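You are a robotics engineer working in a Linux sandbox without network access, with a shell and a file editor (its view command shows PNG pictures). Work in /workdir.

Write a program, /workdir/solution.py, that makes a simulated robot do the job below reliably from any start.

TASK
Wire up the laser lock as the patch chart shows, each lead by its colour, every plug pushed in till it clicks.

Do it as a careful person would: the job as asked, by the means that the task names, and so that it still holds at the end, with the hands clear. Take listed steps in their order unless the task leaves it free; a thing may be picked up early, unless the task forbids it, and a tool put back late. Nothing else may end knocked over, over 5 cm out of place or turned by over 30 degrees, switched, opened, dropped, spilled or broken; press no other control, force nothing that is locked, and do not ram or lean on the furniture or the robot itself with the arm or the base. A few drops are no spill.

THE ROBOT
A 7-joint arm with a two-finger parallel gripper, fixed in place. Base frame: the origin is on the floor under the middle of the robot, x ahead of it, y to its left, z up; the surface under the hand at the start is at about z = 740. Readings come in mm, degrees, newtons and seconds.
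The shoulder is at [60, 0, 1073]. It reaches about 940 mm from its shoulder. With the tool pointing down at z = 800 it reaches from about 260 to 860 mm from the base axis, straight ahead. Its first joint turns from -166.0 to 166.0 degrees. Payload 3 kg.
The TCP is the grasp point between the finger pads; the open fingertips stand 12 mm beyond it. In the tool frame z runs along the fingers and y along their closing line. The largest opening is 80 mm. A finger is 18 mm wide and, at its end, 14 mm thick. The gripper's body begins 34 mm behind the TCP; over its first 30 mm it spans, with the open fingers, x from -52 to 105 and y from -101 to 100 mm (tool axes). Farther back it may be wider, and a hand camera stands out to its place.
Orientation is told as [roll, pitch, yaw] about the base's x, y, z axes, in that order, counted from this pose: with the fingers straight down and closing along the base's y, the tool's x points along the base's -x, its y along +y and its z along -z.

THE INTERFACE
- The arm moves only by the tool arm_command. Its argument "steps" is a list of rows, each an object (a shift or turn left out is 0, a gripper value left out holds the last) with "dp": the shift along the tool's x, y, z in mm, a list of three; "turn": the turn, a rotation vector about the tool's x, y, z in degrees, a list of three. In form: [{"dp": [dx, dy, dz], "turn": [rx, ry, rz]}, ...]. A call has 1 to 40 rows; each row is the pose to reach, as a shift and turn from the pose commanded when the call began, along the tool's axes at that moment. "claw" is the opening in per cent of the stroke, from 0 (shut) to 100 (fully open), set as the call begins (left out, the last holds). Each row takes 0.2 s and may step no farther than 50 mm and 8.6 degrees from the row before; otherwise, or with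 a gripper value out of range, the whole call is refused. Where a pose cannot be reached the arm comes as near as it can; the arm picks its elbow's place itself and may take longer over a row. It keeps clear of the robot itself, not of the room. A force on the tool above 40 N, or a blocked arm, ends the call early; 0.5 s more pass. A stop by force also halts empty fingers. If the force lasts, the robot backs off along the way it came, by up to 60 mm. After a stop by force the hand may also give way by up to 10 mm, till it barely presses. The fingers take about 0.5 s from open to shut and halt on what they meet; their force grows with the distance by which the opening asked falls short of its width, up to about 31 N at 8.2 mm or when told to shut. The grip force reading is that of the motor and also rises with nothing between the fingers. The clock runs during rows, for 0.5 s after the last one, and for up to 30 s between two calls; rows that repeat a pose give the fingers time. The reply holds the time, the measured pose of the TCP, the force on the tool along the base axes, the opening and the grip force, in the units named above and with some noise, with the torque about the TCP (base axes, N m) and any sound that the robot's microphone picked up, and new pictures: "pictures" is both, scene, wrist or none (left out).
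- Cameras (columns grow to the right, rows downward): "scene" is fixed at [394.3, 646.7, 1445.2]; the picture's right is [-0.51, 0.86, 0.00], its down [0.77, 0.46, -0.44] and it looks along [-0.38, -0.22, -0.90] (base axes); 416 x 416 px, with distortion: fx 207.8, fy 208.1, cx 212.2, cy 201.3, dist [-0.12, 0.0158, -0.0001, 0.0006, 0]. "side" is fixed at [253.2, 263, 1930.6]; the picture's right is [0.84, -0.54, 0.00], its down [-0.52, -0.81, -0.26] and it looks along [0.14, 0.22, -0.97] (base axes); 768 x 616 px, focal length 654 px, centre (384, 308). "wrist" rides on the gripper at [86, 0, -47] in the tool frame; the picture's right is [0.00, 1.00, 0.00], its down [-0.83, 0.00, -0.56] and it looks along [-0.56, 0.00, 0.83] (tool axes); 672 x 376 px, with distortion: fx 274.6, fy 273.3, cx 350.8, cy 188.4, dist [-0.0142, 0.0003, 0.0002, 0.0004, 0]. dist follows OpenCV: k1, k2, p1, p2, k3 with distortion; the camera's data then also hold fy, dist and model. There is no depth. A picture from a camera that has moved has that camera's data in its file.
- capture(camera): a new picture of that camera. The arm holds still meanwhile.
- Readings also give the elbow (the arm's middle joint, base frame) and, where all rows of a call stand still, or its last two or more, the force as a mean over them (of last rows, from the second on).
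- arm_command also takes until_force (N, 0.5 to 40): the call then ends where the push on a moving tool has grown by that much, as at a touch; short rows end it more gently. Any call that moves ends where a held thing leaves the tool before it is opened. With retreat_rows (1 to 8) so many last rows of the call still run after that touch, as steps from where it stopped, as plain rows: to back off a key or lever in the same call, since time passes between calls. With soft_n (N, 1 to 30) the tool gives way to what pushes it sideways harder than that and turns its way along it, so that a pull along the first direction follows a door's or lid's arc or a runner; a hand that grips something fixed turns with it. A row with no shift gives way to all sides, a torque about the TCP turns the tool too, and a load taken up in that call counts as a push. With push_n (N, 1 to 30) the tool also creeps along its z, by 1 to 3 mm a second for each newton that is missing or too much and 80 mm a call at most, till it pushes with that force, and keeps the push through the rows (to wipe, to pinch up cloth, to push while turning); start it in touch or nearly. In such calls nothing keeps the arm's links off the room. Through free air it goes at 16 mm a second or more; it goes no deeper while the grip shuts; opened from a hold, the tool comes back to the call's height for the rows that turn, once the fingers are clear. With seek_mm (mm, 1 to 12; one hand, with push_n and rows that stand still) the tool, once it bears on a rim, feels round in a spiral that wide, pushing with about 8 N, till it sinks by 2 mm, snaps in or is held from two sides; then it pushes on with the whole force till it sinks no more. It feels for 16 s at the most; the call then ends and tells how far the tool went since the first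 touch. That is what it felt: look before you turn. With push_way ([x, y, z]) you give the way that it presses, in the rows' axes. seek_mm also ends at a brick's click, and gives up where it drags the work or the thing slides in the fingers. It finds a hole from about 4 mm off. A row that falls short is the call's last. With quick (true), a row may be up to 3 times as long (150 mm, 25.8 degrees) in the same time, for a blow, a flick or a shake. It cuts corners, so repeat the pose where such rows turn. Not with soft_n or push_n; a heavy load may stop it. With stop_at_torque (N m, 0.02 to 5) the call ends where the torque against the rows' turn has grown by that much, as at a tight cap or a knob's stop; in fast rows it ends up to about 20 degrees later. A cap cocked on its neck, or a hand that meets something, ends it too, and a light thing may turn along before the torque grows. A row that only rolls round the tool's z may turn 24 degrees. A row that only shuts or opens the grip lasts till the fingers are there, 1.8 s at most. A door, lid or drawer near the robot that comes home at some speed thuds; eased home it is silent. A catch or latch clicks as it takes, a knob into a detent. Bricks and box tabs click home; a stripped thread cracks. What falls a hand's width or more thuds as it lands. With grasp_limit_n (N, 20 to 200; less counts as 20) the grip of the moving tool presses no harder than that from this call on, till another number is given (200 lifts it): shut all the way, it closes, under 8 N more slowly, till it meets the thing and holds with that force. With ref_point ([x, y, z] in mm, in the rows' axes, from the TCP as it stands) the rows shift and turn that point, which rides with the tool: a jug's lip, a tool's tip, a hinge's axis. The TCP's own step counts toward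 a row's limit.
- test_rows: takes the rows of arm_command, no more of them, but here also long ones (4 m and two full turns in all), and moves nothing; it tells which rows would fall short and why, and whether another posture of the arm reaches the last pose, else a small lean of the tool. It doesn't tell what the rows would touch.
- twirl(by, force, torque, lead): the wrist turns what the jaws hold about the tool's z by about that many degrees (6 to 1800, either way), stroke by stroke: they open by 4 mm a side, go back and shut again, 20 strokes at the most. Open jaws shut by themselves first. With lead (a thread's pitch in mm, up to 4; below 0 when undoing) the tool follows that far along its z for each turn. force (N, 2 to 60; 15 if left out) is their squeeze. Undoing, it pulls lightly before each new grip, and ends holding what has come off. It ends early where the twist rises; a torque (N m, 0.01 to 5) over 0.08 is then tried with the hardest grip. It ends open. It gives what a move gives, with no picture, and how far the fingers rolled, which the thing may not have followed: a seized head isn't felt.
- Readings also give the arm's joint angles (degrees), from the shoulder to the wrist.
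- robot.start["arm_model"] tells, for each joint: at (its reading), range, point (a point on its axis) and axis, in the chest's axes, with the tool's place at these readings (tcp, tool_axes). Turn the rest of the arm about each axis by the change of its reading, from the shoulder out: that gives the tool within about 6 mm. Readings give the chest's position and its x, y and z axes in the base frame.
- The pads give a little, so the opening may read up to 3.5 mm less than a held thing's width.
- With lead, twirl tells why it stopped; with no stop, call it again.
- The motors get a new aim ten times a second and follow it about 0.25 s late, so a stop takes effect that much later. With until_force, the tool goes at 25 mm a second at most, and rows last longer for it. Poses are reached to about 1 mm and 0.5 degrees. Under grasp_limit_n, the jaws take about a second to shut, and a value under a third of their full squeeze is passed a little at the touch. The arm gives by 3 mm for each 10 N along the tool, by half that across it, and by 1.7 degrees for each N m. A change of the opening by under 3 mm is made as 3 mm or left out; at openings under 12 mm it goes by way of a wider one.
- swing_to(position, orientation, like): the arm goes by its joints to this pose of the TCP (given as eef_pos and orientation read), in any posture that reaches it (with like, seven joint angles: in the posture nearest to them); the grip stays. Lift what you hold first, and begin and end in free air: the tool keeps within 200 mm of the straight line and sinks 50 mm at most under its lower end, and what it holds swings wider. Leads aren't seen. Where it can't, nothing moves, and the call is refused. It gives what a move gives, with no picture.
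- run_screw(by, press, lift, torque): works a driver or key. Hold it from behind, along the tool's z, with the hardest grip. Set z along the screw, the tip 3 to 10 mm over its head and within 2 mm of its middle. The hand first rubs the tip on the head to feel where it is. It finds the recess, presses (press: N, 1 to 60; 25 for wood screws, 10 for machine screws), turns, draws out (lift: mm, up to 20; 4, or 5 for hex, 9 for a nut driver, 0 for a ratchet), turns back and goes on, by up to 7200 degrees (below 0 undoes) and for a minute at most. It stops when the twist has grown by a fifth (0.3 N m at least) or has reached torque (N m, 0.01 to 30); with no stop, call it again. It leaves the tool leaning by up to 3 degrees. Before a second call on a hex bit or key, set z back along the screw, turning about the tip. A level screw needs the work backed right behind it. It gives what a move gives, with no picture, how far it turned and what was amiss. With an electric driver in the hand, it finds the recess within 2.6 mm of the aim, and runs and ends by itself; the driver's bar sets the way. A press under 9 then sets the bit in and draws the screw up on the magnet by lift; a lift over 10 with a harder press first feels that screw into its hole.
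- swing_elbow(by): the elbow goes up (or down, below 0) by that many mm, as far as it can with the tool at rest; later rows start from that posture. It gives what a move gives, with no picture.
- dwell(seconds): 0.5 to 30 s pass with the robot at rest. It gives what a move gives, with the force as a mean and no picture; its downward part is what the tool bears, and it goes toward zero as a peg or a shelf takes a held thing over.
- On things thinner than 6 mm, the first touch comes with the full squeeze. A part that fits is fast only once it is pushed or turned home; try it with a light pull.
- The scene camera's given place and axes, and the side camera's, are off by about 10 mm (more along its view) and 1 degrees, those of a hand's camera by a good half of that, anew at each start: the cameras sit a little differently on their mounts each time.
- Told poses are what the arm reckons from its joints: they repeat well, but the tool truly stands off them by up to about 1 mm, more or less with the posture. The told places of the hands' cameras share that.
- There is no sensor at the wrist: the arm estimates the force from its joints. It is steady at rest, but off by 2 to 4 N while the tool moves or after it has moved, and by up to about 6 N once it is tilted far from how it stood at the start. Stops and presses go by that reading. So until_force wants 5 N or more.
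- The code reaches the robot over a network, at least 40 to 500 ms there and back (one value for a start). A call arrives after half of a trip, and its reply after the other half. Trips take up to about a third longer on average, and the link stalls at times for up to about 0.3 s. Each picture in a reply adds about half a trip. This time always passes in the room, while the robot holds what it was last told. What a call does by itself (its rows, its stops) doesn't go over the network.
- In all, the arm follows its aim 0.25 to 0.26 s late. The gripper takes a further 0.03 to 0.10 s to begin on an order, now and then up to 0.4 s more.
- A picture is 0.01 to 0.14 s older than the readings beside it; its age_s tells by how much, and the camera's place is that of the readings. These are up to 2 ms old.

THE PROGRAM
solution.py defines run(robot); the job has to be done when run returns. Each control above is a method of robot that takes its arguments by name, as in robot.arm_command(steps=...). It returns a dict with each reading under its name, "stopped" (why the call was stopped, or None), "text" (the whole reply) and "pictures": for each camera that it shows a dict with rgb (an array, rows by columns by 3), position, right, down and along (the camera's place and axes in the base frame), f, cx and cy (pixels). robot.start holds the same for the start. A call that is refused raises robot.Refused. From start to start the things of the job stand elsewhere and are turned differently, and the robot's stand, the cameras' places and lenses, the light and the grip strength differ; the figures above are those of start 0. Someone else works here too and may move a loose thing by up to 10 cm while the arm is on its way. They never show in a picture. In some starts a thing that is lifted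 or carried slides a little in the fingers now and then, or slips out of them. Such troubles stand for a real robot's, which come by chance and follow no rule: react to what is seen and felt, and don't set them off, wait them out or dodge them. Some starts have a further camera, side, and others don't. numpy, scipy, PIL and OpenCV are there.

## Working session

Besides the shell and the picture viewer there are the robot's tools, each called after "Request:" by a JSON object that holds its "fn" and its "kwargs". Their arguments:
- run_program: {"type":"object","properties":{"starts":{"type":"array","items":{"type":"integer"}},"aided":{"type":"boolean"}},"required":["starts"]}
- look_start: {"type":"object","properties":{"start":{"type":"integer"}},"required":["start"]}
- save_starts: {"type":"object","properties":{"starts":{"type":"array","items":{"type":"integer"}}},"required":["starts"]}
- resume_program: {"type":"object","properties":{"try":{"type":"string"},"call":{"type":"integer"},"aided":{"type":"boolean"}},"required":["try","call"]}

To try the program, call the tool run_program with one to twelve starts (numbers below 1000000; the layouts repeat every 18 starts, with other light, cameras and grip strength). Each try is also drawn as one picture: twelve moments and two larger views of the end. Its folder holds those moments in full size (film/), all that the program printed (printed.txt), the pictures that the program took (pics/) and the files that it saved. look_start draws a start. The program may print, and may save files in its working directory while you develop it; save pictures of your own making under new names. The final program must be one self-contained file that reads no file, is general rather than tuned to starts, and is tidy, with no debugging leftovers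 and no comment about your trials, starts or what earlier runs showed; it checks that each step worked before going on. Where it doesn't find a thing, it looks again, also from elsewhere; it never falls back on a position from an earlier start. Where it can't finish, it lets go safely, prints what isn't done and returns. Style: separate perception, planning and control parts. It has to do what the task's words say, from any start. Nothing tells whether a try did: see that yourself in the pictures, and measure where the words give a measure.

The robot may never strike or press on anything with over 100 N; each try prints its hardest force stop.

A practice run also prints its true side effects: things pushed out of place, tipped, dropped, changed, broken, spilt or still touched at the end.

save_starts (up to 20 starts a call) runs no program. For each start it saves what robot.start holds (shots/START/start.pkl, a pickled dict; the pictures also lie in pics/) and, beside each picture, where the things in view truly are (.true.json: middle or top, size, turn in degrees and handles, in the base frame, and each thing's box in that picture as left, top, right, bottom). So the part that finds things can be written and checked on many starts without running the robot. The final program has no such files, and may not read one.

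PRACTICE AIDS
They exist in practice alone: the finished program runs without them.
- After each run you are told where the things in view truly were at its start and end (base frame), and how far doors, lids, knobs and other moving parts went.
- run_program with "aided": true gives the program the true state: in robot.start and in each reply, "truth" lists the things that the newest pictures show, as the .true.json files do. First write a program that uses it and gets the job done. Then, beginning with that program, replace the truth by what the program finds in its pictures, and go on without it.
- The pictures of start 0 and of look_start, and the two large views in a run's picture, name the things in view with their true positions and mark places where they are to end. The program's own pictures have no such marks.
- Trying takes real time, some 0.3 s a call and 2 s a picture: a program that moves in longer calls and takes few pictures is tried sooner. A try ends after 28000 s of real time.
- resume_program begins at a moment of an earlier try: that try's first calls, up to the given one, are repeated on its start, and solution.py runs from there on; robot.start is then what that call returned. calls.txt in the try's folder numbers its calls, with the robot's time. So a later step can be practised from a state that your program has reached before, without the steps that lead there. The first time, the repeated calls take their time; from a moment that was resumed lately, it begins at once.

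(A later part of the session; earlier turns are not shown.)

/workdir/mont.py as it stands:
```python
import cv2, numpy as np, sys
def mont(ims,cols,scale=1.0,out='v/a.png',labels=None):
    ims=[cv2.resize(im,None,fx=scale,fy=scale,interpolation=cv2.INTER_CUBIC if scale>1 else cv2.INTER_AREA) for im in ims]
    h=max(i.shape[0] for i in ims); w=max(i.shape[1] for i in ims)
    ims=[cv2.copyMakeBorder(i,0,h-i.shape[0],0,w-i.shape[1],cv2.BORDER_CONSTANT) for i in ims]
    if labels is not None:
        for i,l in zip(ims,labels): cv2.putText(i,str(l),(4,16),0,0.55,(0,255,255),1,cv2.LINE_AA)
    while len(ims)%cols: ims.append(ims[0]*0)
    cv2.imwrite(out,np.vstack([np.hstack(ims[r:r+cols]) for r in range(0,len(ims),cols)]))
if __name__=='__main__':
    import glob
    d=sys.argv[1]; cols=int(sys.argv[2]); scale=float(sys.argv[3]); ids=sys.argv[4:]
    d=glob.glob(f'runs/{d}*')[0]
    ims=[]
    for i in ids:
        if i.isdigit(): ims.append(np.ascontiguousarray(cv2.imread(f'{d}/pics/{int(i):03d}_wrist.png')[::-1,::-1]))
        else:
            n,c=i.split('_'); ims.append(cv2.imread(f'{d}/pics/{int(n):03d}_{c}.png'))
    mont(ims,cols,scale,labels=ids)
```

Request:
{"fn": "run_program", "kwargs": {"starts": [197,198,199,200,201,202,203,204,205,206,207,208]}}

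```text
start 197: the program ran to its end; ended at 1378 s after 538 calls; force stops 0; side effects: none; picture: runs/024_start197/film.png
truly, at the start (base frame, mm): red coaxial lead middle [448.0, 169.0, 743.0]; red plug middle [323.0, 293.0, 746.0], turned -134.0 degrees; red plug middle [572.0, 44.0, 746.0], turned 44.0 degrees; yellow coaxial lead middle [576.0, 293.0, 743.0]; yellow plug middle [452.0, 418.0, 746.0], turned 45.0 degrees; yellow plug middle [701.0, 169.0, 746.0], turned -134.0 degrees; green coaxial lead middle [279.0, 645.0, 743.0]; green plug middle [166.0, 780.0, 747.0], turned 28.0 degrees; green plug middle [394.0, 511.0, 746.0], turned -140.0 degrees; white coaxial lead middle [592.0, 192.0, 743.0]; white plug middle [462.0, 311.0, 746.0], turned -133.0 degrees; white plug middle [721.0, 71.0, 746.0], turned 46.0 degrees; blue coaxial lead middle [88.0, 518.0, 743.0]; blue plug middle [-34.0, 645.0, 746.0], turned -136.0 degrees; blue plug middle [209.0, 389.0, 746.0], turned 43.0 degrees; purple coaxial lead middle [500.0, 212.0, 743.0]
truly, at the end (base frame, mm): red coaxial lead middle [218.0, 575.0, 759.0]; red plug middle [207.0, 700.0, 780.0], turned 134.0 degrees; red plug middle [338.0, 568.0, 780.0], turned 136.0 degrees; yellow coaxial lead middle [194.0, 583.0, 759.0]; yellow plug middle [235.0, 672.0, 780.0], turned 134.0 degrees; yellow plug middle [273.0, 634.0, 780.0], turned 132.0 degrees; green coaxial lead middle [276.0, 504.0, 760.0]; green plug middle [367.0, 540.0, 780.0], turned 136.0 degrees; green plug middle [301.0, 606.0, 780.0], turned 135.0 degrees; white coaxial lead middle [374.0, 408.0, 758.0]; white plug middle [395.0, 512.0, 780.0], turned 133.0 degrees; white plug middle [483.0, 424.0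, 780.0], turned 160.0 degrees; blue coaxial lead middle [433.0, 360.0, 756.0]; blue plug middle [423.0, 483.0, 780.0], turned 131.0 degrees; blue plug middle [549.0, 358.0, 780.0], turned 134.0 degrees; purple coaxial lead middle [523.0, 270.0, 759.0]
blue plug clicked into MIXER ERR
blue plug clicked into SERVO IN
red plug clicked into MIXER SIG
red plug clicked into DETECTOR OUT
purple plug clicked into CLOCK MOD
purple plug clicked into LASER MOD
trying again: the pin did not find its hole
orange plug clicked into SERVO FAST
orange plug clicked into LASER CUR
black plug clicked into LASER PZT
black plug clicked into SERVO SLOW
yellow plug clicked into SCOPE X
yellow plug clicked into DETECTOR MON
white plug clicked into CLOCK REF
white plug clicked into MIXER REF
green plug clicked into MIXER MON
green plug clicked into SCOPE Y
all eight leads are in, and every plug has clicked

start 198: the program ran to its end; ended at 921 s after 448 calls; force stops 0; side effects: none; picture: runs/024_start198/film.png
truly, at the start (base frame, mm): red coaxial lead middle [522.0, 391.0, 743.0]; red plug middle [346.0, 382.0, 746.0], turned -86.0 degrees; red plug middle [698.0, 399.0, 746.0], turned 92.0 degrees; yellow coaxial lead middle [520.0, 430.0, 743.0]; yellow plug middle [344.0, 431.0, 746.0], turned 90.0 degrees; yellow plug middle [696.0, 431.0, 746.0], turned -89.0 degrees; green coaxial lead middle [-16.0, 516.0, 744.0]; green plug middle [-188.0, 478.0, 746.0], turned -78.0 degrees; green plug middle [157.0, 551.0, 746.0], turned 103.0 degrees; white coaxial lead middle [561.0, 473.0, 743.0]; white plug middle [385.0, 470.0, 746.0], turned -89.0 degrees; white plug middle [737.0, 475.0, 746.0], turned 90.0 degrees; blue coaxial lead middle [81.0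, 381.0, 743.0]; blue plug middle [-95.0, 392.0, 746.0], turned -93.0 degrees; blue plug middle [257.0, 368.0, 746.0], turned 85.0 degrees; purple coaxial lead middle [518.0, 558.0, 743.0]
truly, at the end (base frame, mm): red coaxial lead middle [43.0, 516.0, 759.0]; red plug middle [138.0, 591.0, 780.0], turned 178.0 degrees; red plug middle [-48.0, 591.0, 781.0], turned -179.0 degrees; yellow coaxial lead middle [22.0, 499.0, 757.0]; yellow plug middle [45.0, 591.0, 780.0], turned -1.0 degrees; yellow plug middle [-8.0, 591.0, 780.0], turned 121.0 degrees; green coaxial lead middle [137.0, 501.0, 760.0]; green plug middle [178.0, 591.0, 780.0], turned 0.0 degrees; green plug middle [85.0, 591.0, 780.0], turned -178.0 degrees; white coaxial lead middle [273.0, 503.0, 758.0]; white plug middle [218.0, 591.0, 780.0], turned 179.0 degrees; white plug middle [342.0, 591.0, 780.0], turned -177.0 degrees; blue coaxial lead middle [344.0, 519.0, 755.0]; blue plug middle [258.0, 591.0, 780.0], turned 174.0 degrees; blue plug middle [435.0, 591.0, 780.0], turned -3.0 degrees; purple coaxial lead middle [477.0, 512.0, 757.0]
blue plug clicked into MIXER ERR
blue plug clicked into SERVO IN
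white plug clicked into CLOCK REF
white plug clicked into MIXER REF
red plug clicked into MIXER SIG
red plug clicked into DETECTOR OUT
green plug clicked into MIXER MON
green plug clicked into SCOPE Y
purple plug clicked into CLOCK MOD
purple plug clicked into LASER MOD
black plug clicked into SERVO SLOW
black plug clicked into LASER PZT
orange plug clicked into SERVO FAST
orange plug clicked into LASER CUR
yellow plug clicked into DETECTOR MON
yellow plug clicked into SCOPE X
all eight leads are in, and every plug has clicked

start 199: the program ran to its end; ended at 1316 s after 668 calls; force stops 0; side effects: none; picture: runs/024_start199/film.png
truly, at the start (base frame, mm): red coaxial lead middle [456.0, 376.0, 743.0]; red plug middle [280.0, 388.0, 746.0], turned -93.0 degrees; red plug middle [632.0, 362.0, 746.0], turned 85.0 degrees; yellow coaxial lead middle [475.0, 425.0, 743.0]; yellow plug middle [299.0, 439.0, 746.0], turned 86.0 degrees; yellow plug middle [651.0, 413.0, 746.0], turned -93.0 degrees; green coaxial lead middle [-78.0, 598.0, 743.0]; green plug middle [-249.0, 639.0, 746.0], turned -104.0 degrees; green plug middle [94.0, 557.0, 746.0], turned 79.0 degrees; white coaxial lead middle [346.0, 517.0, 743.0]; white plug middle [176.0, 562.0, 746.0], turned 76.0 degrees; white plug middle [517.0, 474.0, 746.0], turned -104.0 degrees; blue coaxial lead middle [-4.0, 379.0, 743.0]; blue plug middle [-180.0, 381.0, 746.0], turned -90.0 degrees; blue plug middle [173.0, 375.0, 746.0], turned 88.0 degrees; purple coaxial lead middle [436.0, 558.0, 743.0]
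truly, at the end (base frame, mm): red coaxial lead middle [-3.0, 511.0, 757.0]; red plug middle [-98.0, 591.0, 780.0], turned 180.0 degrees; red plug middle [88.0, 591.0, 780.0], turned -178.0 degrees; yellow coaxial lead middle [-48.0, 504.0, 759.0]; yellow plug middle [-58.0, 591.0, 780.0], turned 1.0 degrees; yellow plug middle [-5.0, 591.0, 780.0], turned -180.0 degrees; green coaxial lead middle [72.0, 502.0, 759.0]; green plug middle [35.0, 591.0, 780.0], turned 174.0 degrees; green plug middle [128.0, 591.0, 780.0], turned -179.0 degrees; white coaxial lead middle [201.0, 544.0, 762.0]; white plug middle [168.0, 591.0, 780.0], turned 0.0 degrees; white plug middle [292.0, 591.0, 780.0], turned 88.0 degrees; blue coaxial lead middle [305.0, 511.0, 757.0]; blue plug middle [385.0, 591.0, 780.0], turned -179.0 degrees; blue plug middle [208.0, 591.0, 780.0], turned 1.0 degrees; purple coaxial lead middle [427.0, 509.0, 760.0]
blue plug clicked into SERVO IN
blue plug clicked into MIXER ERR
white plug clicked into CLOCK REF
white plug clicked into MIXER REF
orange plug clicked into SERVO FAST
a plug was heard coming out
orange plug clicked into LASER CUR
red plug clicked into MIXER SIG
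red plug clicked into DETECTOR OUT
yellow plug clicked into SCOPE X
yellow plug clicked into DETECTOR MON
black plug clicked into LASER PZT
black plug clicked into SERVO SLOW
purple plug clicked into CLOCK MOD
purple plug clicked into LASER MOD
white plug clicked into CLOCK REF
white plug clicked into MIXER REF
green plug clicked into SCOPE Y
green plug clicked into MIXER MON
all eight leads are in, and every plug has clicked

start 200: the program ran to its end; ended at 898 s after 434 calls; force stops 0; side effects: none; picture: runs/024_start200/film.png
truly, at the start (base frame, mm): red coaxial lead middle [514.0, 372.0, 743.0]; red plug middle [339.0, 382.0, 746.0], turned -93.0 degrees; red plug middle [690.0, 360.0, 746.0], turned 86.0 degrees; yellow coaxial lead middle [539.0, 428.0, 743.0]; yellow plug middle [363.0, 442.0, 746.0], turned 86.0 degrees; yellow plug middle [715.0, 416.0, 746.0], turned -93.0 degrees; green coaxial lead middle [-2.0, 542.0, 743.0]; green plug middle [-175.0, 506.0, 746.0], turned -78.0 degrees; green plug middle [171.0, 576.0, 746.0], turned 101.0 degrees; white coaxial lead middle [562.0, 468.0, 743.0]; white plug middle [387.0, 483.0, 746.0], turned -95.0 degrees; white plug middle [738.0, 452.0, 746.0], turned 84.0 degrees; blue coaxial lead middle [-18.0, 397.0, 743.0]; blue plug middle [-192.0, 421.0, 746.0], turned -97.0 degrees; blue plug middle [157.0, 372.0, 746.0], turned 81.0 degrees; purple coaxial lead middle [481.0, 567.0, 743.0]
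truly, at the end (base frame, mm): red coaxial lead middle [42.0, 513.0, 757.0]; red plug middle [-48.0, 591.0, 780.0], turned 0.0 degrees; red plug middle [137.0, 591.0, 780.0], turned 179.0 degrees; yellow coaxial lead middle [0.0, 505.0, 759.0]; yellow plug middle [-9.0, 591.0, 780.0], turned 0.0 degrees; yellow plug middle [44.0, 591.0, 780.0], turned -8.0 degrees; green coaxial lead middle [123.0, 501.0, 758.0]; green plug middle [84.0, 591.0, 780.0], turned 178.0 degrees; green plug middle [177.0, 591.0, 780.0], turned 179.0 degrees; white coaxial lead middle [276.0, 502.0, 758.0]; white plug middle [341.0, 591.0, 780.0], turned 163.0 degrees; white plug middle [218.0, 591.0, 780.0], turned 2.0 degrees; blue coaxial lead middle [353.0, 510.0, 757.0]; blue plug middle [435.0, 591.0, 780.0], turned 0.0 degrees; blue plug middle [257.0, 591.0, 780.0], turned 0.0 degrees; purple coaxial lead middle [479.0, 510.0, 760.0]
red plug clicked into MIXER SIG
red plug clicked into DETECTOR OUT
yellow plug clicked into SCOPE X
yellow plug clicked into DETECTOR MON
black plug clicked into LASER PZT
black plug clicked into SERVO SLOW
orange plug clicked into LASER CUR
orange plug clicked into SERVO FAST
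blue plug clicked into SERVO IN
blue plug clicked into MIXER ERR
white plug clicked into CLOCK REF
white plug clicked into MIXER REF
purple plug clicked into CLOCK MOD
purple plug clicked into LASER MOD
green plug clicked into SCOPE Y
green plug clicked into MIXER MON
all eight leads are in, and every plug has clicked

start 201: the program ran to its end; ended at 1018 s after 496 calls; force stops 0; side effects: none; picture: runs/024_start201/film.png
truly, at the start (base frame, mm): red coaxial lead middle [622.0, 375.0, 743.0]; red plug middle [446.0, 372.0, 746.0], turned -88.0 degrees; red plug middle [799.0, 376.0, 746.0], turned 90.0 degrees; yellow coaxial lead middle [555.0, 424.0, 743.0]; yellow plug middle [379.0, 427.0, 746.0], turned 89.0 degrees; yellow plug middle [731.0, 424.0, 746.0], turned -89.0 degrees; green coaxial lead middle [7.0, 572.0, 743.0]; green plug middle [-160.0, 627.0, 746.0], turned -108.0 degrees; green plug middle [174.0, 516.0, 746.0], turned 71.0 degrees; white coaxial lead middle [471.0, 544.0, 743.0]; white plug middle [295.0, 533.0, 746.0], turned -87.0 degrees; white plug middle [647.0, 552.0, 746.0], turned 92.0 degrees; blue coaxial lead middle [143.0, 380.0, 743.0]; blue plug middle [-33.0, 366.0, 746.0], turned -85.0 degrees; blue plug middle [319.0, 392.0, 746.0], turned 93.0 degrees; purple coaxial lead middle [556.0, 504.0, 743.0]
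truly, at the end (base frame, mm): red coaxial lead middle [102.0, 511.0, 761.0]; red plug middle [2.0, 591.0, 780.0], turned 179.0 degrees; red plug middle [188.0, 591.0, 780.0], turned -179.0 degrees; yellow coaxial lead middle [74.0, 500.0, 758.0]; yellow plug middle [42.0, 591.0, 780.0], turned 180.0 degrees; yellow plug middle [95.0, 591.0, 780.0], turned 0.0 degrees; green coaxial lead middle [179.0, 501.0, 758.0]; green plug middle [228.0, 591.0, 780.0], turned 164.0 degrees; green plug middle [135.0, 591.0, 780.0], turned -4.0 degrees; white coaxial lead middle [323.0, 503.0, 758.0]; white plug middle [392.0, 591.0, 780.0], turned 0.0 degrees; white plug middle [268.0, 591.0, 780.0], turned -180.0 degrees; blue coaxial lead middle [401.0, 510.0, 757.0]; blue plug middle [308.0, 591.0, 780.0], turned -180.0 degrees; blue plug middle [485.0, 591.0, 780.0], turned -172.0 degrees; purple coaxial lead middle [532.0, 510.0, 760.0]
yellow plug clicked into SCOPE X
yellow plug clicked into DETECTOR MON
blue plug clicked into MIXER ERR
blue plug clicked into SERVO IN
red plug clicked into MIXER SIG
red plug clicked into DETECTOR OUT
black plug clicked into SERVO SLOW
black plug clicked into LASER PZT
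purple plug clicked into LASER MOD
purple plug clicked into CLOCK MOD
white plug clicked into MIXER REF
white plug clicked into CLOCK REF
orange plug clicked into LASER CUR
orange plug clicked into SERVO FAST
green plug clicked into MIXER MON
green plug clicked into SCOPE Y
all eight leads are in, and every plug has clicked

start 202: the program ran to its end; ended at 1246 s after 612 calls; force stops 0; side effects: none; picture: runs/024_start202/film.png
truly, at the start (base frame, mm): red coaxial lead middle [380.0, -492.0, 743.0]; red plug middle [363.0, -317.0, 746.0], turned -174.0 degrees; red plug middle [396.0, -668.0, 746.0], turned 4.0 degrees; yellow coaxial lead middle [545.0, -551.0, 743.0]; yellow plug middle [531.0, -383.0, 747.0], turned 28.0 degrees; yellow plug middle [533.0, -724.0, 746.0], turned -178.0 degrees; green coaxial lead middle [565.0, -16.0, 744.0]; green plug middle [605.0, 155.0, 746.0], turned -13.0 degrees; green plug middle [531.0, -188.0, 746.0], turned 168.0 degrees; white coaxial lead middle [529.0, -482.0, 744.0]; white plug middle [465.0, -319.0, 746.0], turned -162.0 degrees; white plug middle [574.0, -648.0, 746.0], turned 3.0 degrees; blue coaxial lead middle [377.0, 95.0, 743.0]; blue plug middle [379.0, 271.0, 746.0], turned 180.0 degrees; blue plug middle [372.0, -81.0, 746.0], turned -2.0 degrees; purple coaxial lead middle [543.0, -390.0, 744.0]
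truly, at the end (base frame, mm): red coaxial lead middle [510.0, 1.0, 759.0]; red plug middle [591.0, 99.0, 780.0], turned 89.0 degrees; red plug middle [591.0, -87.0, 780.0], turned 92.0 degrees; yellow coaxial lead middle [499.0, 25.0, 759.0]; yellow plug middle [591.0, 6.0, 780.0], turned 93.0 degrees; yellow plug middle [591.0, 59.0, 780.0], turned -90.0 degrees; green coaxial lead middle [501.0, -76.0, 758.0]; green plug middle [591.0, -34.0, 780.0], turned 89.0 degrees; green plug middle [591.0, -127.0, 780.0], turned 91.0 degrees; white coaxial lead middle [504.0, -219.0, 759.0]; white plug middle [591.0, -291.0, 780.0], turned -86.0 degrees; white plug middle [591.0, -167.0, 780.0], turned 98.0 degrees; blue coaxial lead middle [511.0, -302.0, 757.0]; blue plug middle [591.0, -207.0, 780.0], turned 88.0 degrees; blue plug middle [591.0, -384.0, 780.0], turned 90.0 degrees; purple coaxial lead middle [510.0, -431.0, 760.0]
red plug clicked into MIXER SIG
red plug clicked into DETECTOR OUT
blue plug clicked into MIXER ERR
blue plug clicked into SERVO IN
trying again: the pin did not find its hole
purple plug clicked into CLOCK MOD
purple plug clicked into LASER MOD
black plug clicked into LASER PZT
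black plug clicked into SERVO SLOW
yellow plug clicked into SCOPE X
yellow plug clicked into DETECTOR MON
trying again: no room for the hand at the white plug
white plug clicked into MIXER REF
white plug clicked into CLOCK REF
green plug clicked into MIXER MON
green plug clicked into SCOPE Y
orange plug clicked into LASER CUR
orange plug clicked into SERVO FAST
all eight leads are in, and every plug has clicked

start 203: the program ran to its end; ended at 1038 s after 495 calls; force stops 0; side effects: none; picture: runs/024_start203/film.png
truly, at the start (base frame, mm): red coaxial lead middle [642.0, -168.0, 743.0]; red plug middle [519.0, -42.0, 746.0], turned -135.0 degrees; red plug middle [764.0, -295.0, 746.0], turned 43.0 degrees; yellow coaxial lead middle [692.0, -135.0, 743.0]; yellow plug middle [548.0, -35.0, 746.0], turned 61.0 degrees; yellow plug middle [824.0, -252.0, 746.0], turned -132.0 degrees; green coaxial lead middle [377.0, 359.0, 743.0]; green plug middle [270.0, 499.0, 746.0], turned 42.0 degrees; green plug middle [481.0, 216.0, 746.0], turned -140.0 degrees; white coaxial lead middle [643.0, -61.0, 743.0]; white plug middle [521.0, 66.0, 746.0], turned 43.0 degrees; white plug middle [766.0, -187.0, 746.0], turned -133.0 degrees; blue coaxial lead middle [264.0, 192.0, 743.0]; blue plug middle [141.0, 318.0, 746.0], turned -135.0 degrees; blue plug middle [386.0, 65.0, 746.0], turned 43.0 degrees; purple coaxial lead middle [741.0, -16.0, 743.0]
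truly, at the end (base frame, mm): red coaxial lead middle [360.0, 292.0, 762.0]; red plug middle [348.0, 417.0, 780.0], turned -44.0 degrees; red plug middle [480.0, 286.0, 780.0], turned 133.0 degrees; yellow coaxial lead middle [330.0, 304.0, 759.0]; yellow plug middle [414.0, 351.0, 780.0], turned -45.0 degrees; yellow plug middle [377.0, 389.0, 780.0], turned -46.0 degrees; green coaxial lead middle [417.0, 222.0, 761.0]; green plug middle [508.0, 257.0, 780.0], turned 136.0 degrees; green plug middle [442.0, 323.0, 781.0], turned 135.0 degrees; white coaxial lead middle [512.0, 130.0, 758.0]; white plug middle [536.0, 229.0, 780.0], turned 98.0 degrees; white plug middle [624.0, 141.0, 780.0], turned 136.0 degrees; blue coaxial lead middle [572.0, 78.0, 757.0]; blue plug middle [565.0, 201.0, 780.0], turned 123.0 degrees; blue plug middle [690.0, 76.0, 780.0], turned 133.0 degrees; purple coaxial lead middle [663.0, -14.0, 762.0]
yellow plug clicked into SCOPE X
yellow plug clicked into DETECTOR MON
blue plug clicked into MIXER ERR
trying again: the fingers did not get down to the blue plug
blue plug clicked into SERVO IN
white plug clicked into MIXER REF
white plug clicked into CLOCK REF
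red plug clicked into MIXER SIG
red plug clicked into DETECTOR OUT
black plug clicked into LASER PZT
black plug clicked into SERVO SLOW
orange plug clicked into LASER CUR
orange plug clicked into SERVO FAST
purple plug clicked into CLOCK MOD
purple plug clicked into LASER MOD
green plug clicked into MIXER MON
green plug clicked into SCOPE Y
all eight leads are in, and every plug has clicked

start 204: the program ran to its end; ended at 1085 s after 547 calls; force stops 0; side effects: none; picture: runs/024_start204/film.png
truly, at the start (base frame, mm): red coaxial lead middle [466.0, 364.0, 743.0]; red plug middle [290.0, 366.0, 746.0], turned -90.0 degrees; red plug middle [642.0, 360.0, 746.0], turned 88.0 degrees; yellow coaxial lead middle [494.0, 479.0, 743.0]; yellow plug middle [327.0, 522.0, 746.0], turned -119.0 degrees; yellow plug middle [667.0, 494.0, 746.0], turned 99.0 degrees; green coaxial lead middle [-128.0, 582.0, 743.0]; green plug middle [-303.0, 602.0, 746.0], turned -97.0 degrees; green plug middle [47.0, 560.0, 746.0], turned 82.0 degrees; white coaxial lead middle [353.0, 543.0, 743.0]; white plug middle [178.0, 524.0, 746.0], turned -84.0 degrees; white plug middle [528.0, 560.0, 746.0], turned 95.0 degrees; blue coaxial lead middle [-91.0, 397.0, 743.0]; blue plug middle [-267.0, 389.0, 746.0], turned -87.0 degrees; blue plug middle [85.0, 403.0, 746.0], turned 91.0 degrees; purple coaxial lead middle [334.0, 439.0, 744.0]
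truly, at the end (base frame, mm): red coaxial lead middle [-56.0, 513.0, 758.0]; red plug middle [38.0, 591.0, 780.0], turned 173.0 degrees; red plug middle [-148.0, 591.0, 780.0], turned 178.0 degrees; yellow coaxial lead middle [-114.0, 513.0, 758.0]; yellow plug middle [-108.0, 591.0, 780.0], turned 0.0 degrees; yellow plug middle [-55.0, 591.0, 780.0], turned 180.0 degrees; green coaxial lead middle [28.0, 501.0, 758.0]; green plug middle [78.0, 591.0, 780.0], turned 179.0 degrees; green plug middle [-15.0, 591.0, 780.0], turned 0.0 degrees; white coaxial lead middle [176.0, 502.0, 757.0]; white plug middle [241.0, 591.0, 780.0], turned -4.0 degrees; white plug middle [118.0, 591.0, 780.0], turned 0.0 degrees; blue coaxial lead middle [252.0, 510.0, 757.0]; blue plug middle [158.0, 591.0, 780.0], turned 171.0 degrees; blue plug middle [335.0, 591.0, 780.0], turned -173.0 degrees; purple coaxial lead middle [382.0, 511.0, 759.0]
blue plug clicked into MIXER ERR
blue plug clicked into SERVO IN
red plug clicked into MIXER SIG
red plug clicked into DETECTOR OUT
purple plug clicked into LASER MOD
purple plug clicked into CLOCK MOD
white plug clicked into MIXER REF
white plug clicked into CLOCK REF
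black plug clicked into SERVO SLOW
black plug clicked into LASER PZT
orange plug clicked into LASER CUR
orange plug clicked into SERVO FAST
green plug clicked into MIXER MON
green plug clicked into SCOPE Y
yellow plug clicked into SCOPE X
trying again: the arm did not get through with the plug
yellow plug clicked into DETECTOR MON
all eight leads are in, and every plug has clicked

start 205: the program ran to its end; ended at 1245 s after 544 calls; force stops 0; side effects: none; picture: runs/024_start205/film.png
truly, at the start (base frame, mm): red coaxial lead middle [455.0, 361.0, 743.0]; red plug middle [279.0, 354.0, 746.0], turned -87.0 degrees; red plug middle [631.0, 367.0, 746.0], turned 91.0 degrees; yellow coaxial lead middle [397.0, 416.0, 743.0]; yellow plug middle [221.0, 405.0, 746.0], turned 94.0 degrees; yellow plug middle [572.0, 429.0, 746.0], turned -85.0 degrees; green coaxial lead middle [44.0, 569.0, 743.0]; green plug middle [-130.0, 543.0, 746.0], turned -82.0 degrees; green plug middle [218.0, 594.0, 746.0], turned 97.0 degrees; white coaxial lead middle [311.0, 549.0, 743.0]; white plug middle [135.0, 537.0, 746.0], turned -86.0 degrees; white plug middle [487.0, 559.0, 746.0], turned 93.0 degrees; blue coaxial lead middle [-154.0, 429.0, 743.0]; blue plug middle [-326.0, 468.0, 746.0], turned -102.0 degrees; blue plug middle [18.0, 389.0, 746.0], turned 76.0 degrees; purple coaxial lead middle [481.0, 585.0, 743.0]
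truly, at the end (base frame, mm): red coaxial lead middle [-56.0, 516.0, 758.0]; red plug middle [-148.0, 591.0, 780.0], turned 1.0 degrees; red plug middle [38.0, 591.0, 780.0], turned 179.0 degrees; yellow coaxial lead middle [-78.0, 499.0, 757.0]; yellow plug middle [-55.0, 591.0, 780.0], turned 0.0 degrees; yellow plug middle [-108.0, 591.0, 780.0], turned 161.0 degrees; green coaxial lead middle [29.0, 501.0, 758.0]; green plug middle [78.0, 591.0, 780.0], turned -177.0 degrees; green plug middle [-15.0, 591.0, 780.0], turned -2.0 degrees; white coaxial lead middle [187.0, 505.0, 757.0]; white plug middle [118.0, 591.0, 780.0], turned 0.0 degrees; white plug middle [242.0, 591.0, 780.0], turned 0.0 degrees; blue coaxial lead middle [254.0, 510.0, 757.0]; blue plug middle [335.0, 591.0, 780.0], turned 176.0 degrees; blue plug middle [158.0, 591.0, 780.0], turned 0.0 degrees; purple coaxial lead middle [377.0, 510.0, 762.0]
blue plug clicked into SERVO IN
blue plug clicked into MIXER ERR
red plug clicked into MIXER SIG
red plug clicked into DETECTOR OUT
trying again: the arm would not get through with the black plug
black plug clicked into SERVO SLOW
black plug clicked into LASER PZT
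orange plug clicked into SERVO FAST
orange plug clicked into LASER CUR
trying again: the fingers did not get down to the white plug
green plug clicked into MIXER MON
green plug clicked into SCOPE Y
yellow plug clicked into DETECTOR MON
yellow plug clicked into SCOPE X
trying again: the plug slipped out of the fingers
white plug clicked into MIXER REF
white plug clicked into CLOCK REF
purple plug clicked into CLOCK MOD
purple plug clicked into LASER MOD
all eight leads are in, and every plug has clicked

start 206: the program ran to its end; ended at 1030 s after 488 calls; force stops 0; side effects: none; picture: runs/024_start206/film.png
truly, at the start (base frame, mm): red coaxial lead middle [451.0, 134.0, 743.0]; red plug middle [326.0, 258.0, 746.0], turned -134.0 degrees; red plug middle [576.0, 10.0, 746.0], turned 44.0 degrees; yellow coaxial lead middle [629.0, 207.0, 743.0]; yellow plug middle [475.0, 292.0, 746.0], turned 62.0 degrees; yellow plug middle [784.0, 123.0, 746.0], turned -118.0 degrees; green coaxial lead middle [327.0, 523.0, 743.0]; green plug middle [180.0, 621.0, 746.0], turned -124.0 degrees; green plug middle [473.0, 425.0, 746.0], turned 56.0 degrees; white coaxial lead middle [452.0, 335.0, 743.0]; white plug middle [320.0, 449.0, 746.0], turned 60.0 degrees; white plug middle [555.0, 193.0, 746.0], turned -149.0 degrees; blue coaxial lead middle [126.0, 544.0, 743.0]; blue plug middle [12.0, 674.0, 746.0], turned -131.0 degrees; blue plug middle [239.0, 413.0, 746.0], turned 49.0 degrees; purple coaxial lead middle [407.0, 208.0, 743.0]
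truly, at the end (base frame, mm): red coaxial lead middle [216.0, 579.0, 758.0]; red plug middle [207.0, 700.0, 780.0], turned -37.0 degrees; red plug middle [338.0, 568.0, 780.0], turned 139.0 degrees; yellow coaxial lead middle [194.0, 583.0, 759.0]; yellow plug middle [273.0, 634.0, 780.0], turned -22.0 degrees; yellow plug middle [235.0, 672.0, 780.0], turned -46.0 degrees; green coaxial lead middle [268.0, 510.0, 758.0]; green plug middle [367.0, 540.0, 780.0], turned 88.0 degrees; green plug middle [301.0, 606.0, 780.0], turned -48.0 degrees; white coaxial lead middle [374.0, 407.0, 758.0]; white plug middle [483.0, 424.0, 780.0], turned -43.0 degrees; white plug middle [395.0, 512.0, 780.0], turned -47.0 degrees; blue coaxial lead middle [433.0, 361.0, 756.0]; blue plug middle [548.0, 358.0, 780.0], turned 130.0 degrees; blue plug middle [423.0, 483.0, 780.0], turned 135.0 degrees; purple coaxial lead middle [521.0, 273.0, 757.0]
purple plug clicked into CLOCK MOD
purple plug clicked into LASER MOD
black plug clicked into SERVO SLOW
black plug clicked into LASER PZT
orange plug clicked into SERVO FAST
orange plug clicked into LASER CUR
red plug clicked into MIXER SIG
red plug clicked into DETECTOR OUT
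trying again: the pin did not find its hole
blue plug clicked into MIXER ERR
blue plug clicked into SERVO IN
white plug clicked into CLOCK REF
white plug clicked into MIXER REF
green plug clicked into MIXER MON
green plug clicked into SCOPE Y
yellow plug clicked into SCOPE X
yellow plug clicked into DETECTOR MON
all eight leads are in, and every plug has clicked

start 207: the program ran to its end; ended at 993 s after 468 calls; force stops 0; side effects: none; picture: runs/024_start207/film.png
truly, at the start (base frame, mm): red coaxial lead middle [500.0, 413.0, 743.0]; red plug middle [324.0, 404.0, 746.0], turned -87.0 degrees; red plug middle [676.0, 420.0, 746.0], turned 92.0 degrees; yellow coaxial lead middle [464.0, 479.0, 743.0]; yellow plug middle [288.0, 488.0, 746.0], turned 87.0 degrees; yellow plug middle [640.0, 473.0, 746.0], turned -92.0 degrees; green coaxial lead middle [-45.0, 601.0, 743.0]; green plug middle [-220.0, 613.0, 746.0], turned -94.0 degrees; green plug middle [128.0, 573.0, 746.0], turned 77.0 degrees; white coaxial lead middle [516.0, 528.0, 743.0]; white plug middle [339.0, 525.0, 746.0], turned -89.0 degrees; white plug middle [692.0, 529.0, 746.0], turned 90.0 degrees; blue coaxial lead middle [-29.0, 430.0, 743.0]; blue plug middle [-205.0, 437.0, 746.0], turned -92.0 degrees; blue plug middle [147.0, 421.0, 746.0], turned 87.0 degrees; purple coaxial lead middle [460.0, 593.0, 743.0]
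truly, at the end (base frame, mm): red coaxial lead middle [0.0, 564.0, 761.0]; red plug middle [-99.0, 641.0, 780.0], turned 0.0 degrees; red plug middle [87.0, 641.0, 780.0], turned -177.0 degrees; yellow coaxial lead middle [-26.0, 550.0, 756.0]; yellow plug middle [-6.0, 641.0, 780.0], turned -1.0 degrees; yellow plug middle [-59.0, 641.0, 780.0], turned 11.0 degrees; green coaxial lead middle [80.0, 551.0, 760.0]; green plug middle [35.0, 641.0, 780.0], turned 4.0 degrees; green plug middle [128.0, 641.0, 780.0], turned 0.0 degrees; white coaxial lead middle [220.0, 553.0, 759.0]; white plug middle [291.0, 641.0, 780.0], turned 2.0 degrees; white plug middle [167.0, 641.0, 780.0], turned -10.0 degrees; blue coaxial lead middle [305.0, 560.0, 758.0]; blue plug middle [385.0, 641.0, 780.0], turned -180.0 degrees; blue plug middle [207.0, 641.0, 780.0], turned 0.0 degrees; purple coaxial lead middle [419.0, 561.0, 761.0]
blue plug clicked into SERVO IN
blue plug clicked into MIXER ERR
yellow plug clicked into DETECTOR MON
yellow plug clicked into SCOPE X
red plug clicked into MIXER SIG
red plug clicked into DETECTOR OUT
orange plug clicked into LASER CUR
orange plug clicked into SERVO FAST
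white plug clicked into MIXER REF
white plug clicked into CLOCK REF
purple plug clicked into CLOCK MOD
purple plug clicked into LASER MOD
black plug clicked into LASER PZT
trying again: the black plug is not where it was
black plug clicked into SERVO SLOW
green plug clicked into MIXER MON
green plug clicked into SCOPE Y
all eight leads are in, and every plug has clicked

start 208: the program ran to its end; ended at 1076 s after 453 calls; force stops 0; side effects: none; picture: runs/024_start208/film.png
truly, at the start (base frame, mm): red coaxial lead middle [515.0, 336.0, 743.0]; red plug middle [339.0, 349.0, 746.0], turned -93.0 degrees; red plug middle [691.0, 322.0, 746.0], turned 85.0 degrees; yellow coaxial lead middle [590.0, 420.0, 743.0]; yellow plug middle [416.0, 393.0, 746.0], turned 98.0 degrees; yellow plug middle [765.0, 448.0, 746.0], turned -81.0 degrees; green coaxial lead middle [182.0, 499.0, 743.0]; green plug middle [9.0, 464.0, 746.0], turned -77.0 degrees; green plug middle [355.0, 537.0, 746.0], turned 103.0 degrees; white coaxial lead middle [434.0, 466.0, 745.0]; white plug middle [272.0, 535.0, 747.0], turned 73.0 degrees; white plug middle [594.0, 395.0, 746.0], turned -119.0 degrees; blue coaxial lead middle [95.0, 335.0, 743.0]; blue plug middle [-81.0, 343.0, 746.0], turned -92.0 degrees; blue plug middle [271.0, 326.0, 746.0], turned 86.0 degrees; purple coaxial lead middle [473.0, 503.0, 743.0]
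truly, at the end (base frame, mm): red coaxial lead middle [51.0, 461.0, 758.0]; red plug middle [-48.0, 541.0, 780.0], turned -180.0 degrees; red plug middle [138.0, 541.0, 780.0], turned -159.0 degrees; yellow coaxial lead middle [26.0, 450.0, 759.0]; yellow plug middle [-8.0, 541.0, 780.0], turned -180.0 degrees; yellow plug middle [45.0, 541.0, 780.0], turned -180.0 degrees; green coaxial lead middle [140.0, 452.0, 760.0]; green plug middle [178.0, 541.0, 780.0], turned -180.0 degrees; green plug middle [84.0, 541.0, 780.0], turned 179.0 degrees; white coaxial lead middle [270.0, 453.0, 757.0]; white plug middle [341.0, 541.0, 780.0], turned 0.0 degrees; white plug middle [217.0, 541.0, 779.0], turned 167.0 degrees; blue coaxial lead middle [351.0, 460.0, 757.0]; blue plug middle [258.0, 541.0, 780.0], turned 162.0 degrees; blue plug middle [434.0, 541.0, 780.0], turned -180.0 degrees; purple coaxial lead middle [482.0, 461.0, 759.0]
red plug clicked into MIXER SIG
red plug clicked into DETECTOR OUT
orange plug clicked into LASER CUR
orange plug clicked into SERVO FAST
blue plug clicked into MIXER ERR
blue plug clicked into SERVO IN
purple plug clicked into LASER MOD
purple plug clicked into CLOCK MOD
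yellow plug clicked into DETECTOR MON
yellow plug clicked into SCOPE X
black plug clicked into LASER PZT
black plug clicked into SERVO SLOW
white plug clicked into MIXER REF
white plug clicked into CLOCK REF
green plug clicked into MIXER MON
green plug clicked into SCOPE Y
all eight leads are in, and every plug has clicked
```

```bash
cd /workdir && ls runs/024_start197 runs/024_start197/film; ls runs/024_start197/pics | tail -10; cat > endcheck.py <<'EOF'
# the last four hand pictures of each try (the final inspection), upright and cropped to the sockets
import glob,sys,cv2,numpy as np
from mont import mont
ds=[d for d in sorted(glob.glob(f'runs/{sys.argv[1]}*'))][int(sys.argv[2]):int(sys.argv[3])]
ims=[];lab=[]
for d in ds:
    fs=sorted(glob.glob(d+'/pics/*_wrist.png'),key=lambda f:int(f.split('/')[-1].split('_')[0]))[-4:]
    for f in fs:
        im=cv2.imread(f)[::-1,::-1]; im=(255*(im/255.)**0.7).astype(np.uint8)
        ims.append(np.ascontiguousarray(im[0:230,100:550])); lab.append(d[-3:])
mont(ims,4,1.0,labels=lab)
EOF
python3 endcheck.py 024 0 6
```

```text
runs/024_start197:
calls.txt
film
film.png
pics
printed.txt
solution.py

runs/024_start197/film:
00_0s.png
01_37s.png
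02_94s.png
03_137s.png
04_219s.png
05_311s.png
06_486s.png
07_677s.png
08_841s.png
09_984s.png
10_1216s.png
11_1378s.png
585_wrist.json
585_wrist.png
593_wrist.json
593_wrist.png
595_wrist.json
595_wrist.png
597_wrist.json
597_wrist.png
599_wrist.json
599_wrist.png
```

View /workdir/v/a.png

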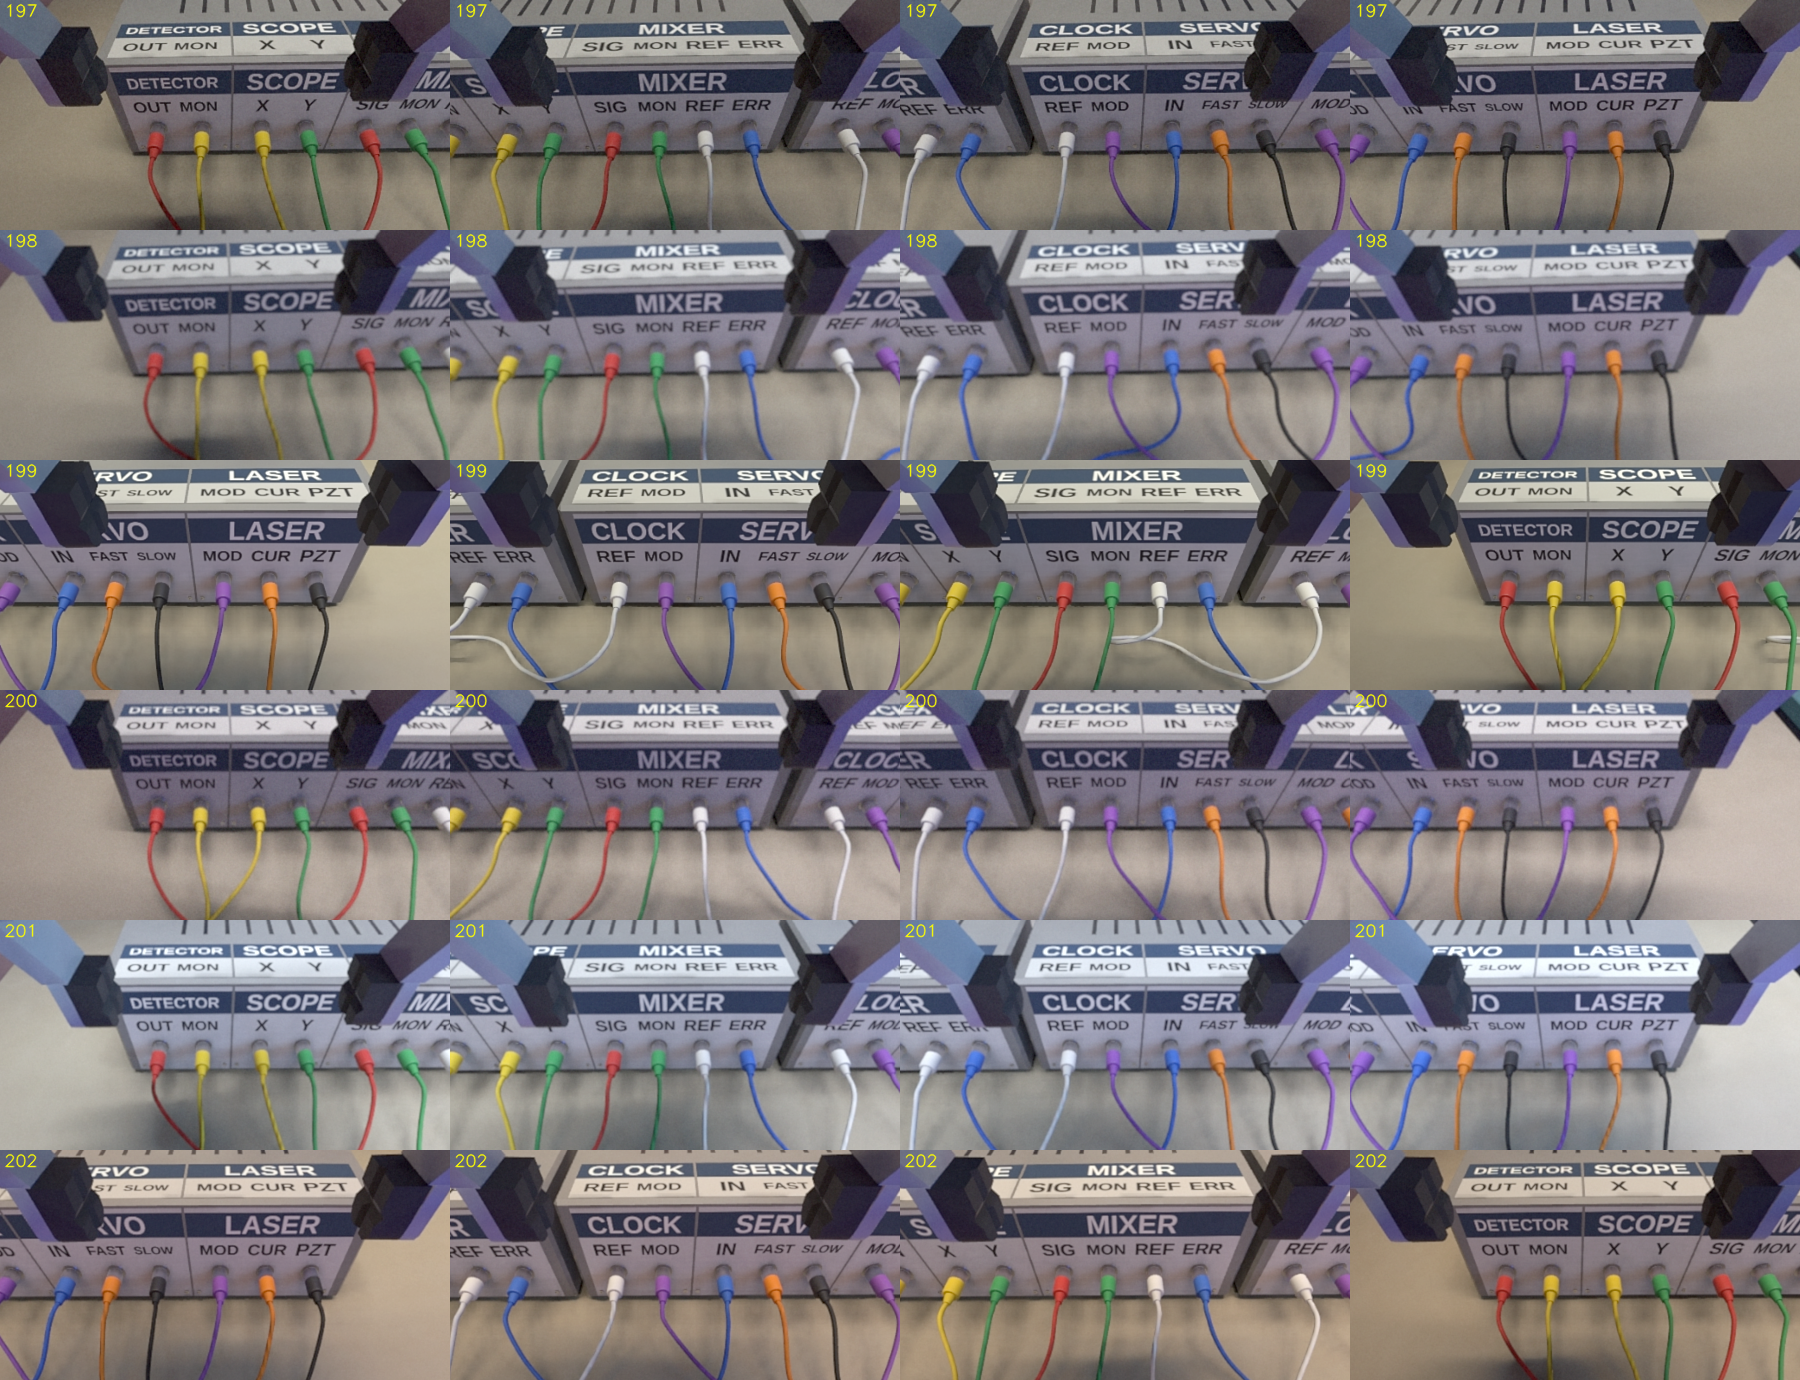

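```bash
cd /workdir && md5sum solution.py && python3 endcheck.py 024 6 12
```

```text
7eead22c41da910522bbea2357b5c63e  solution.py
```

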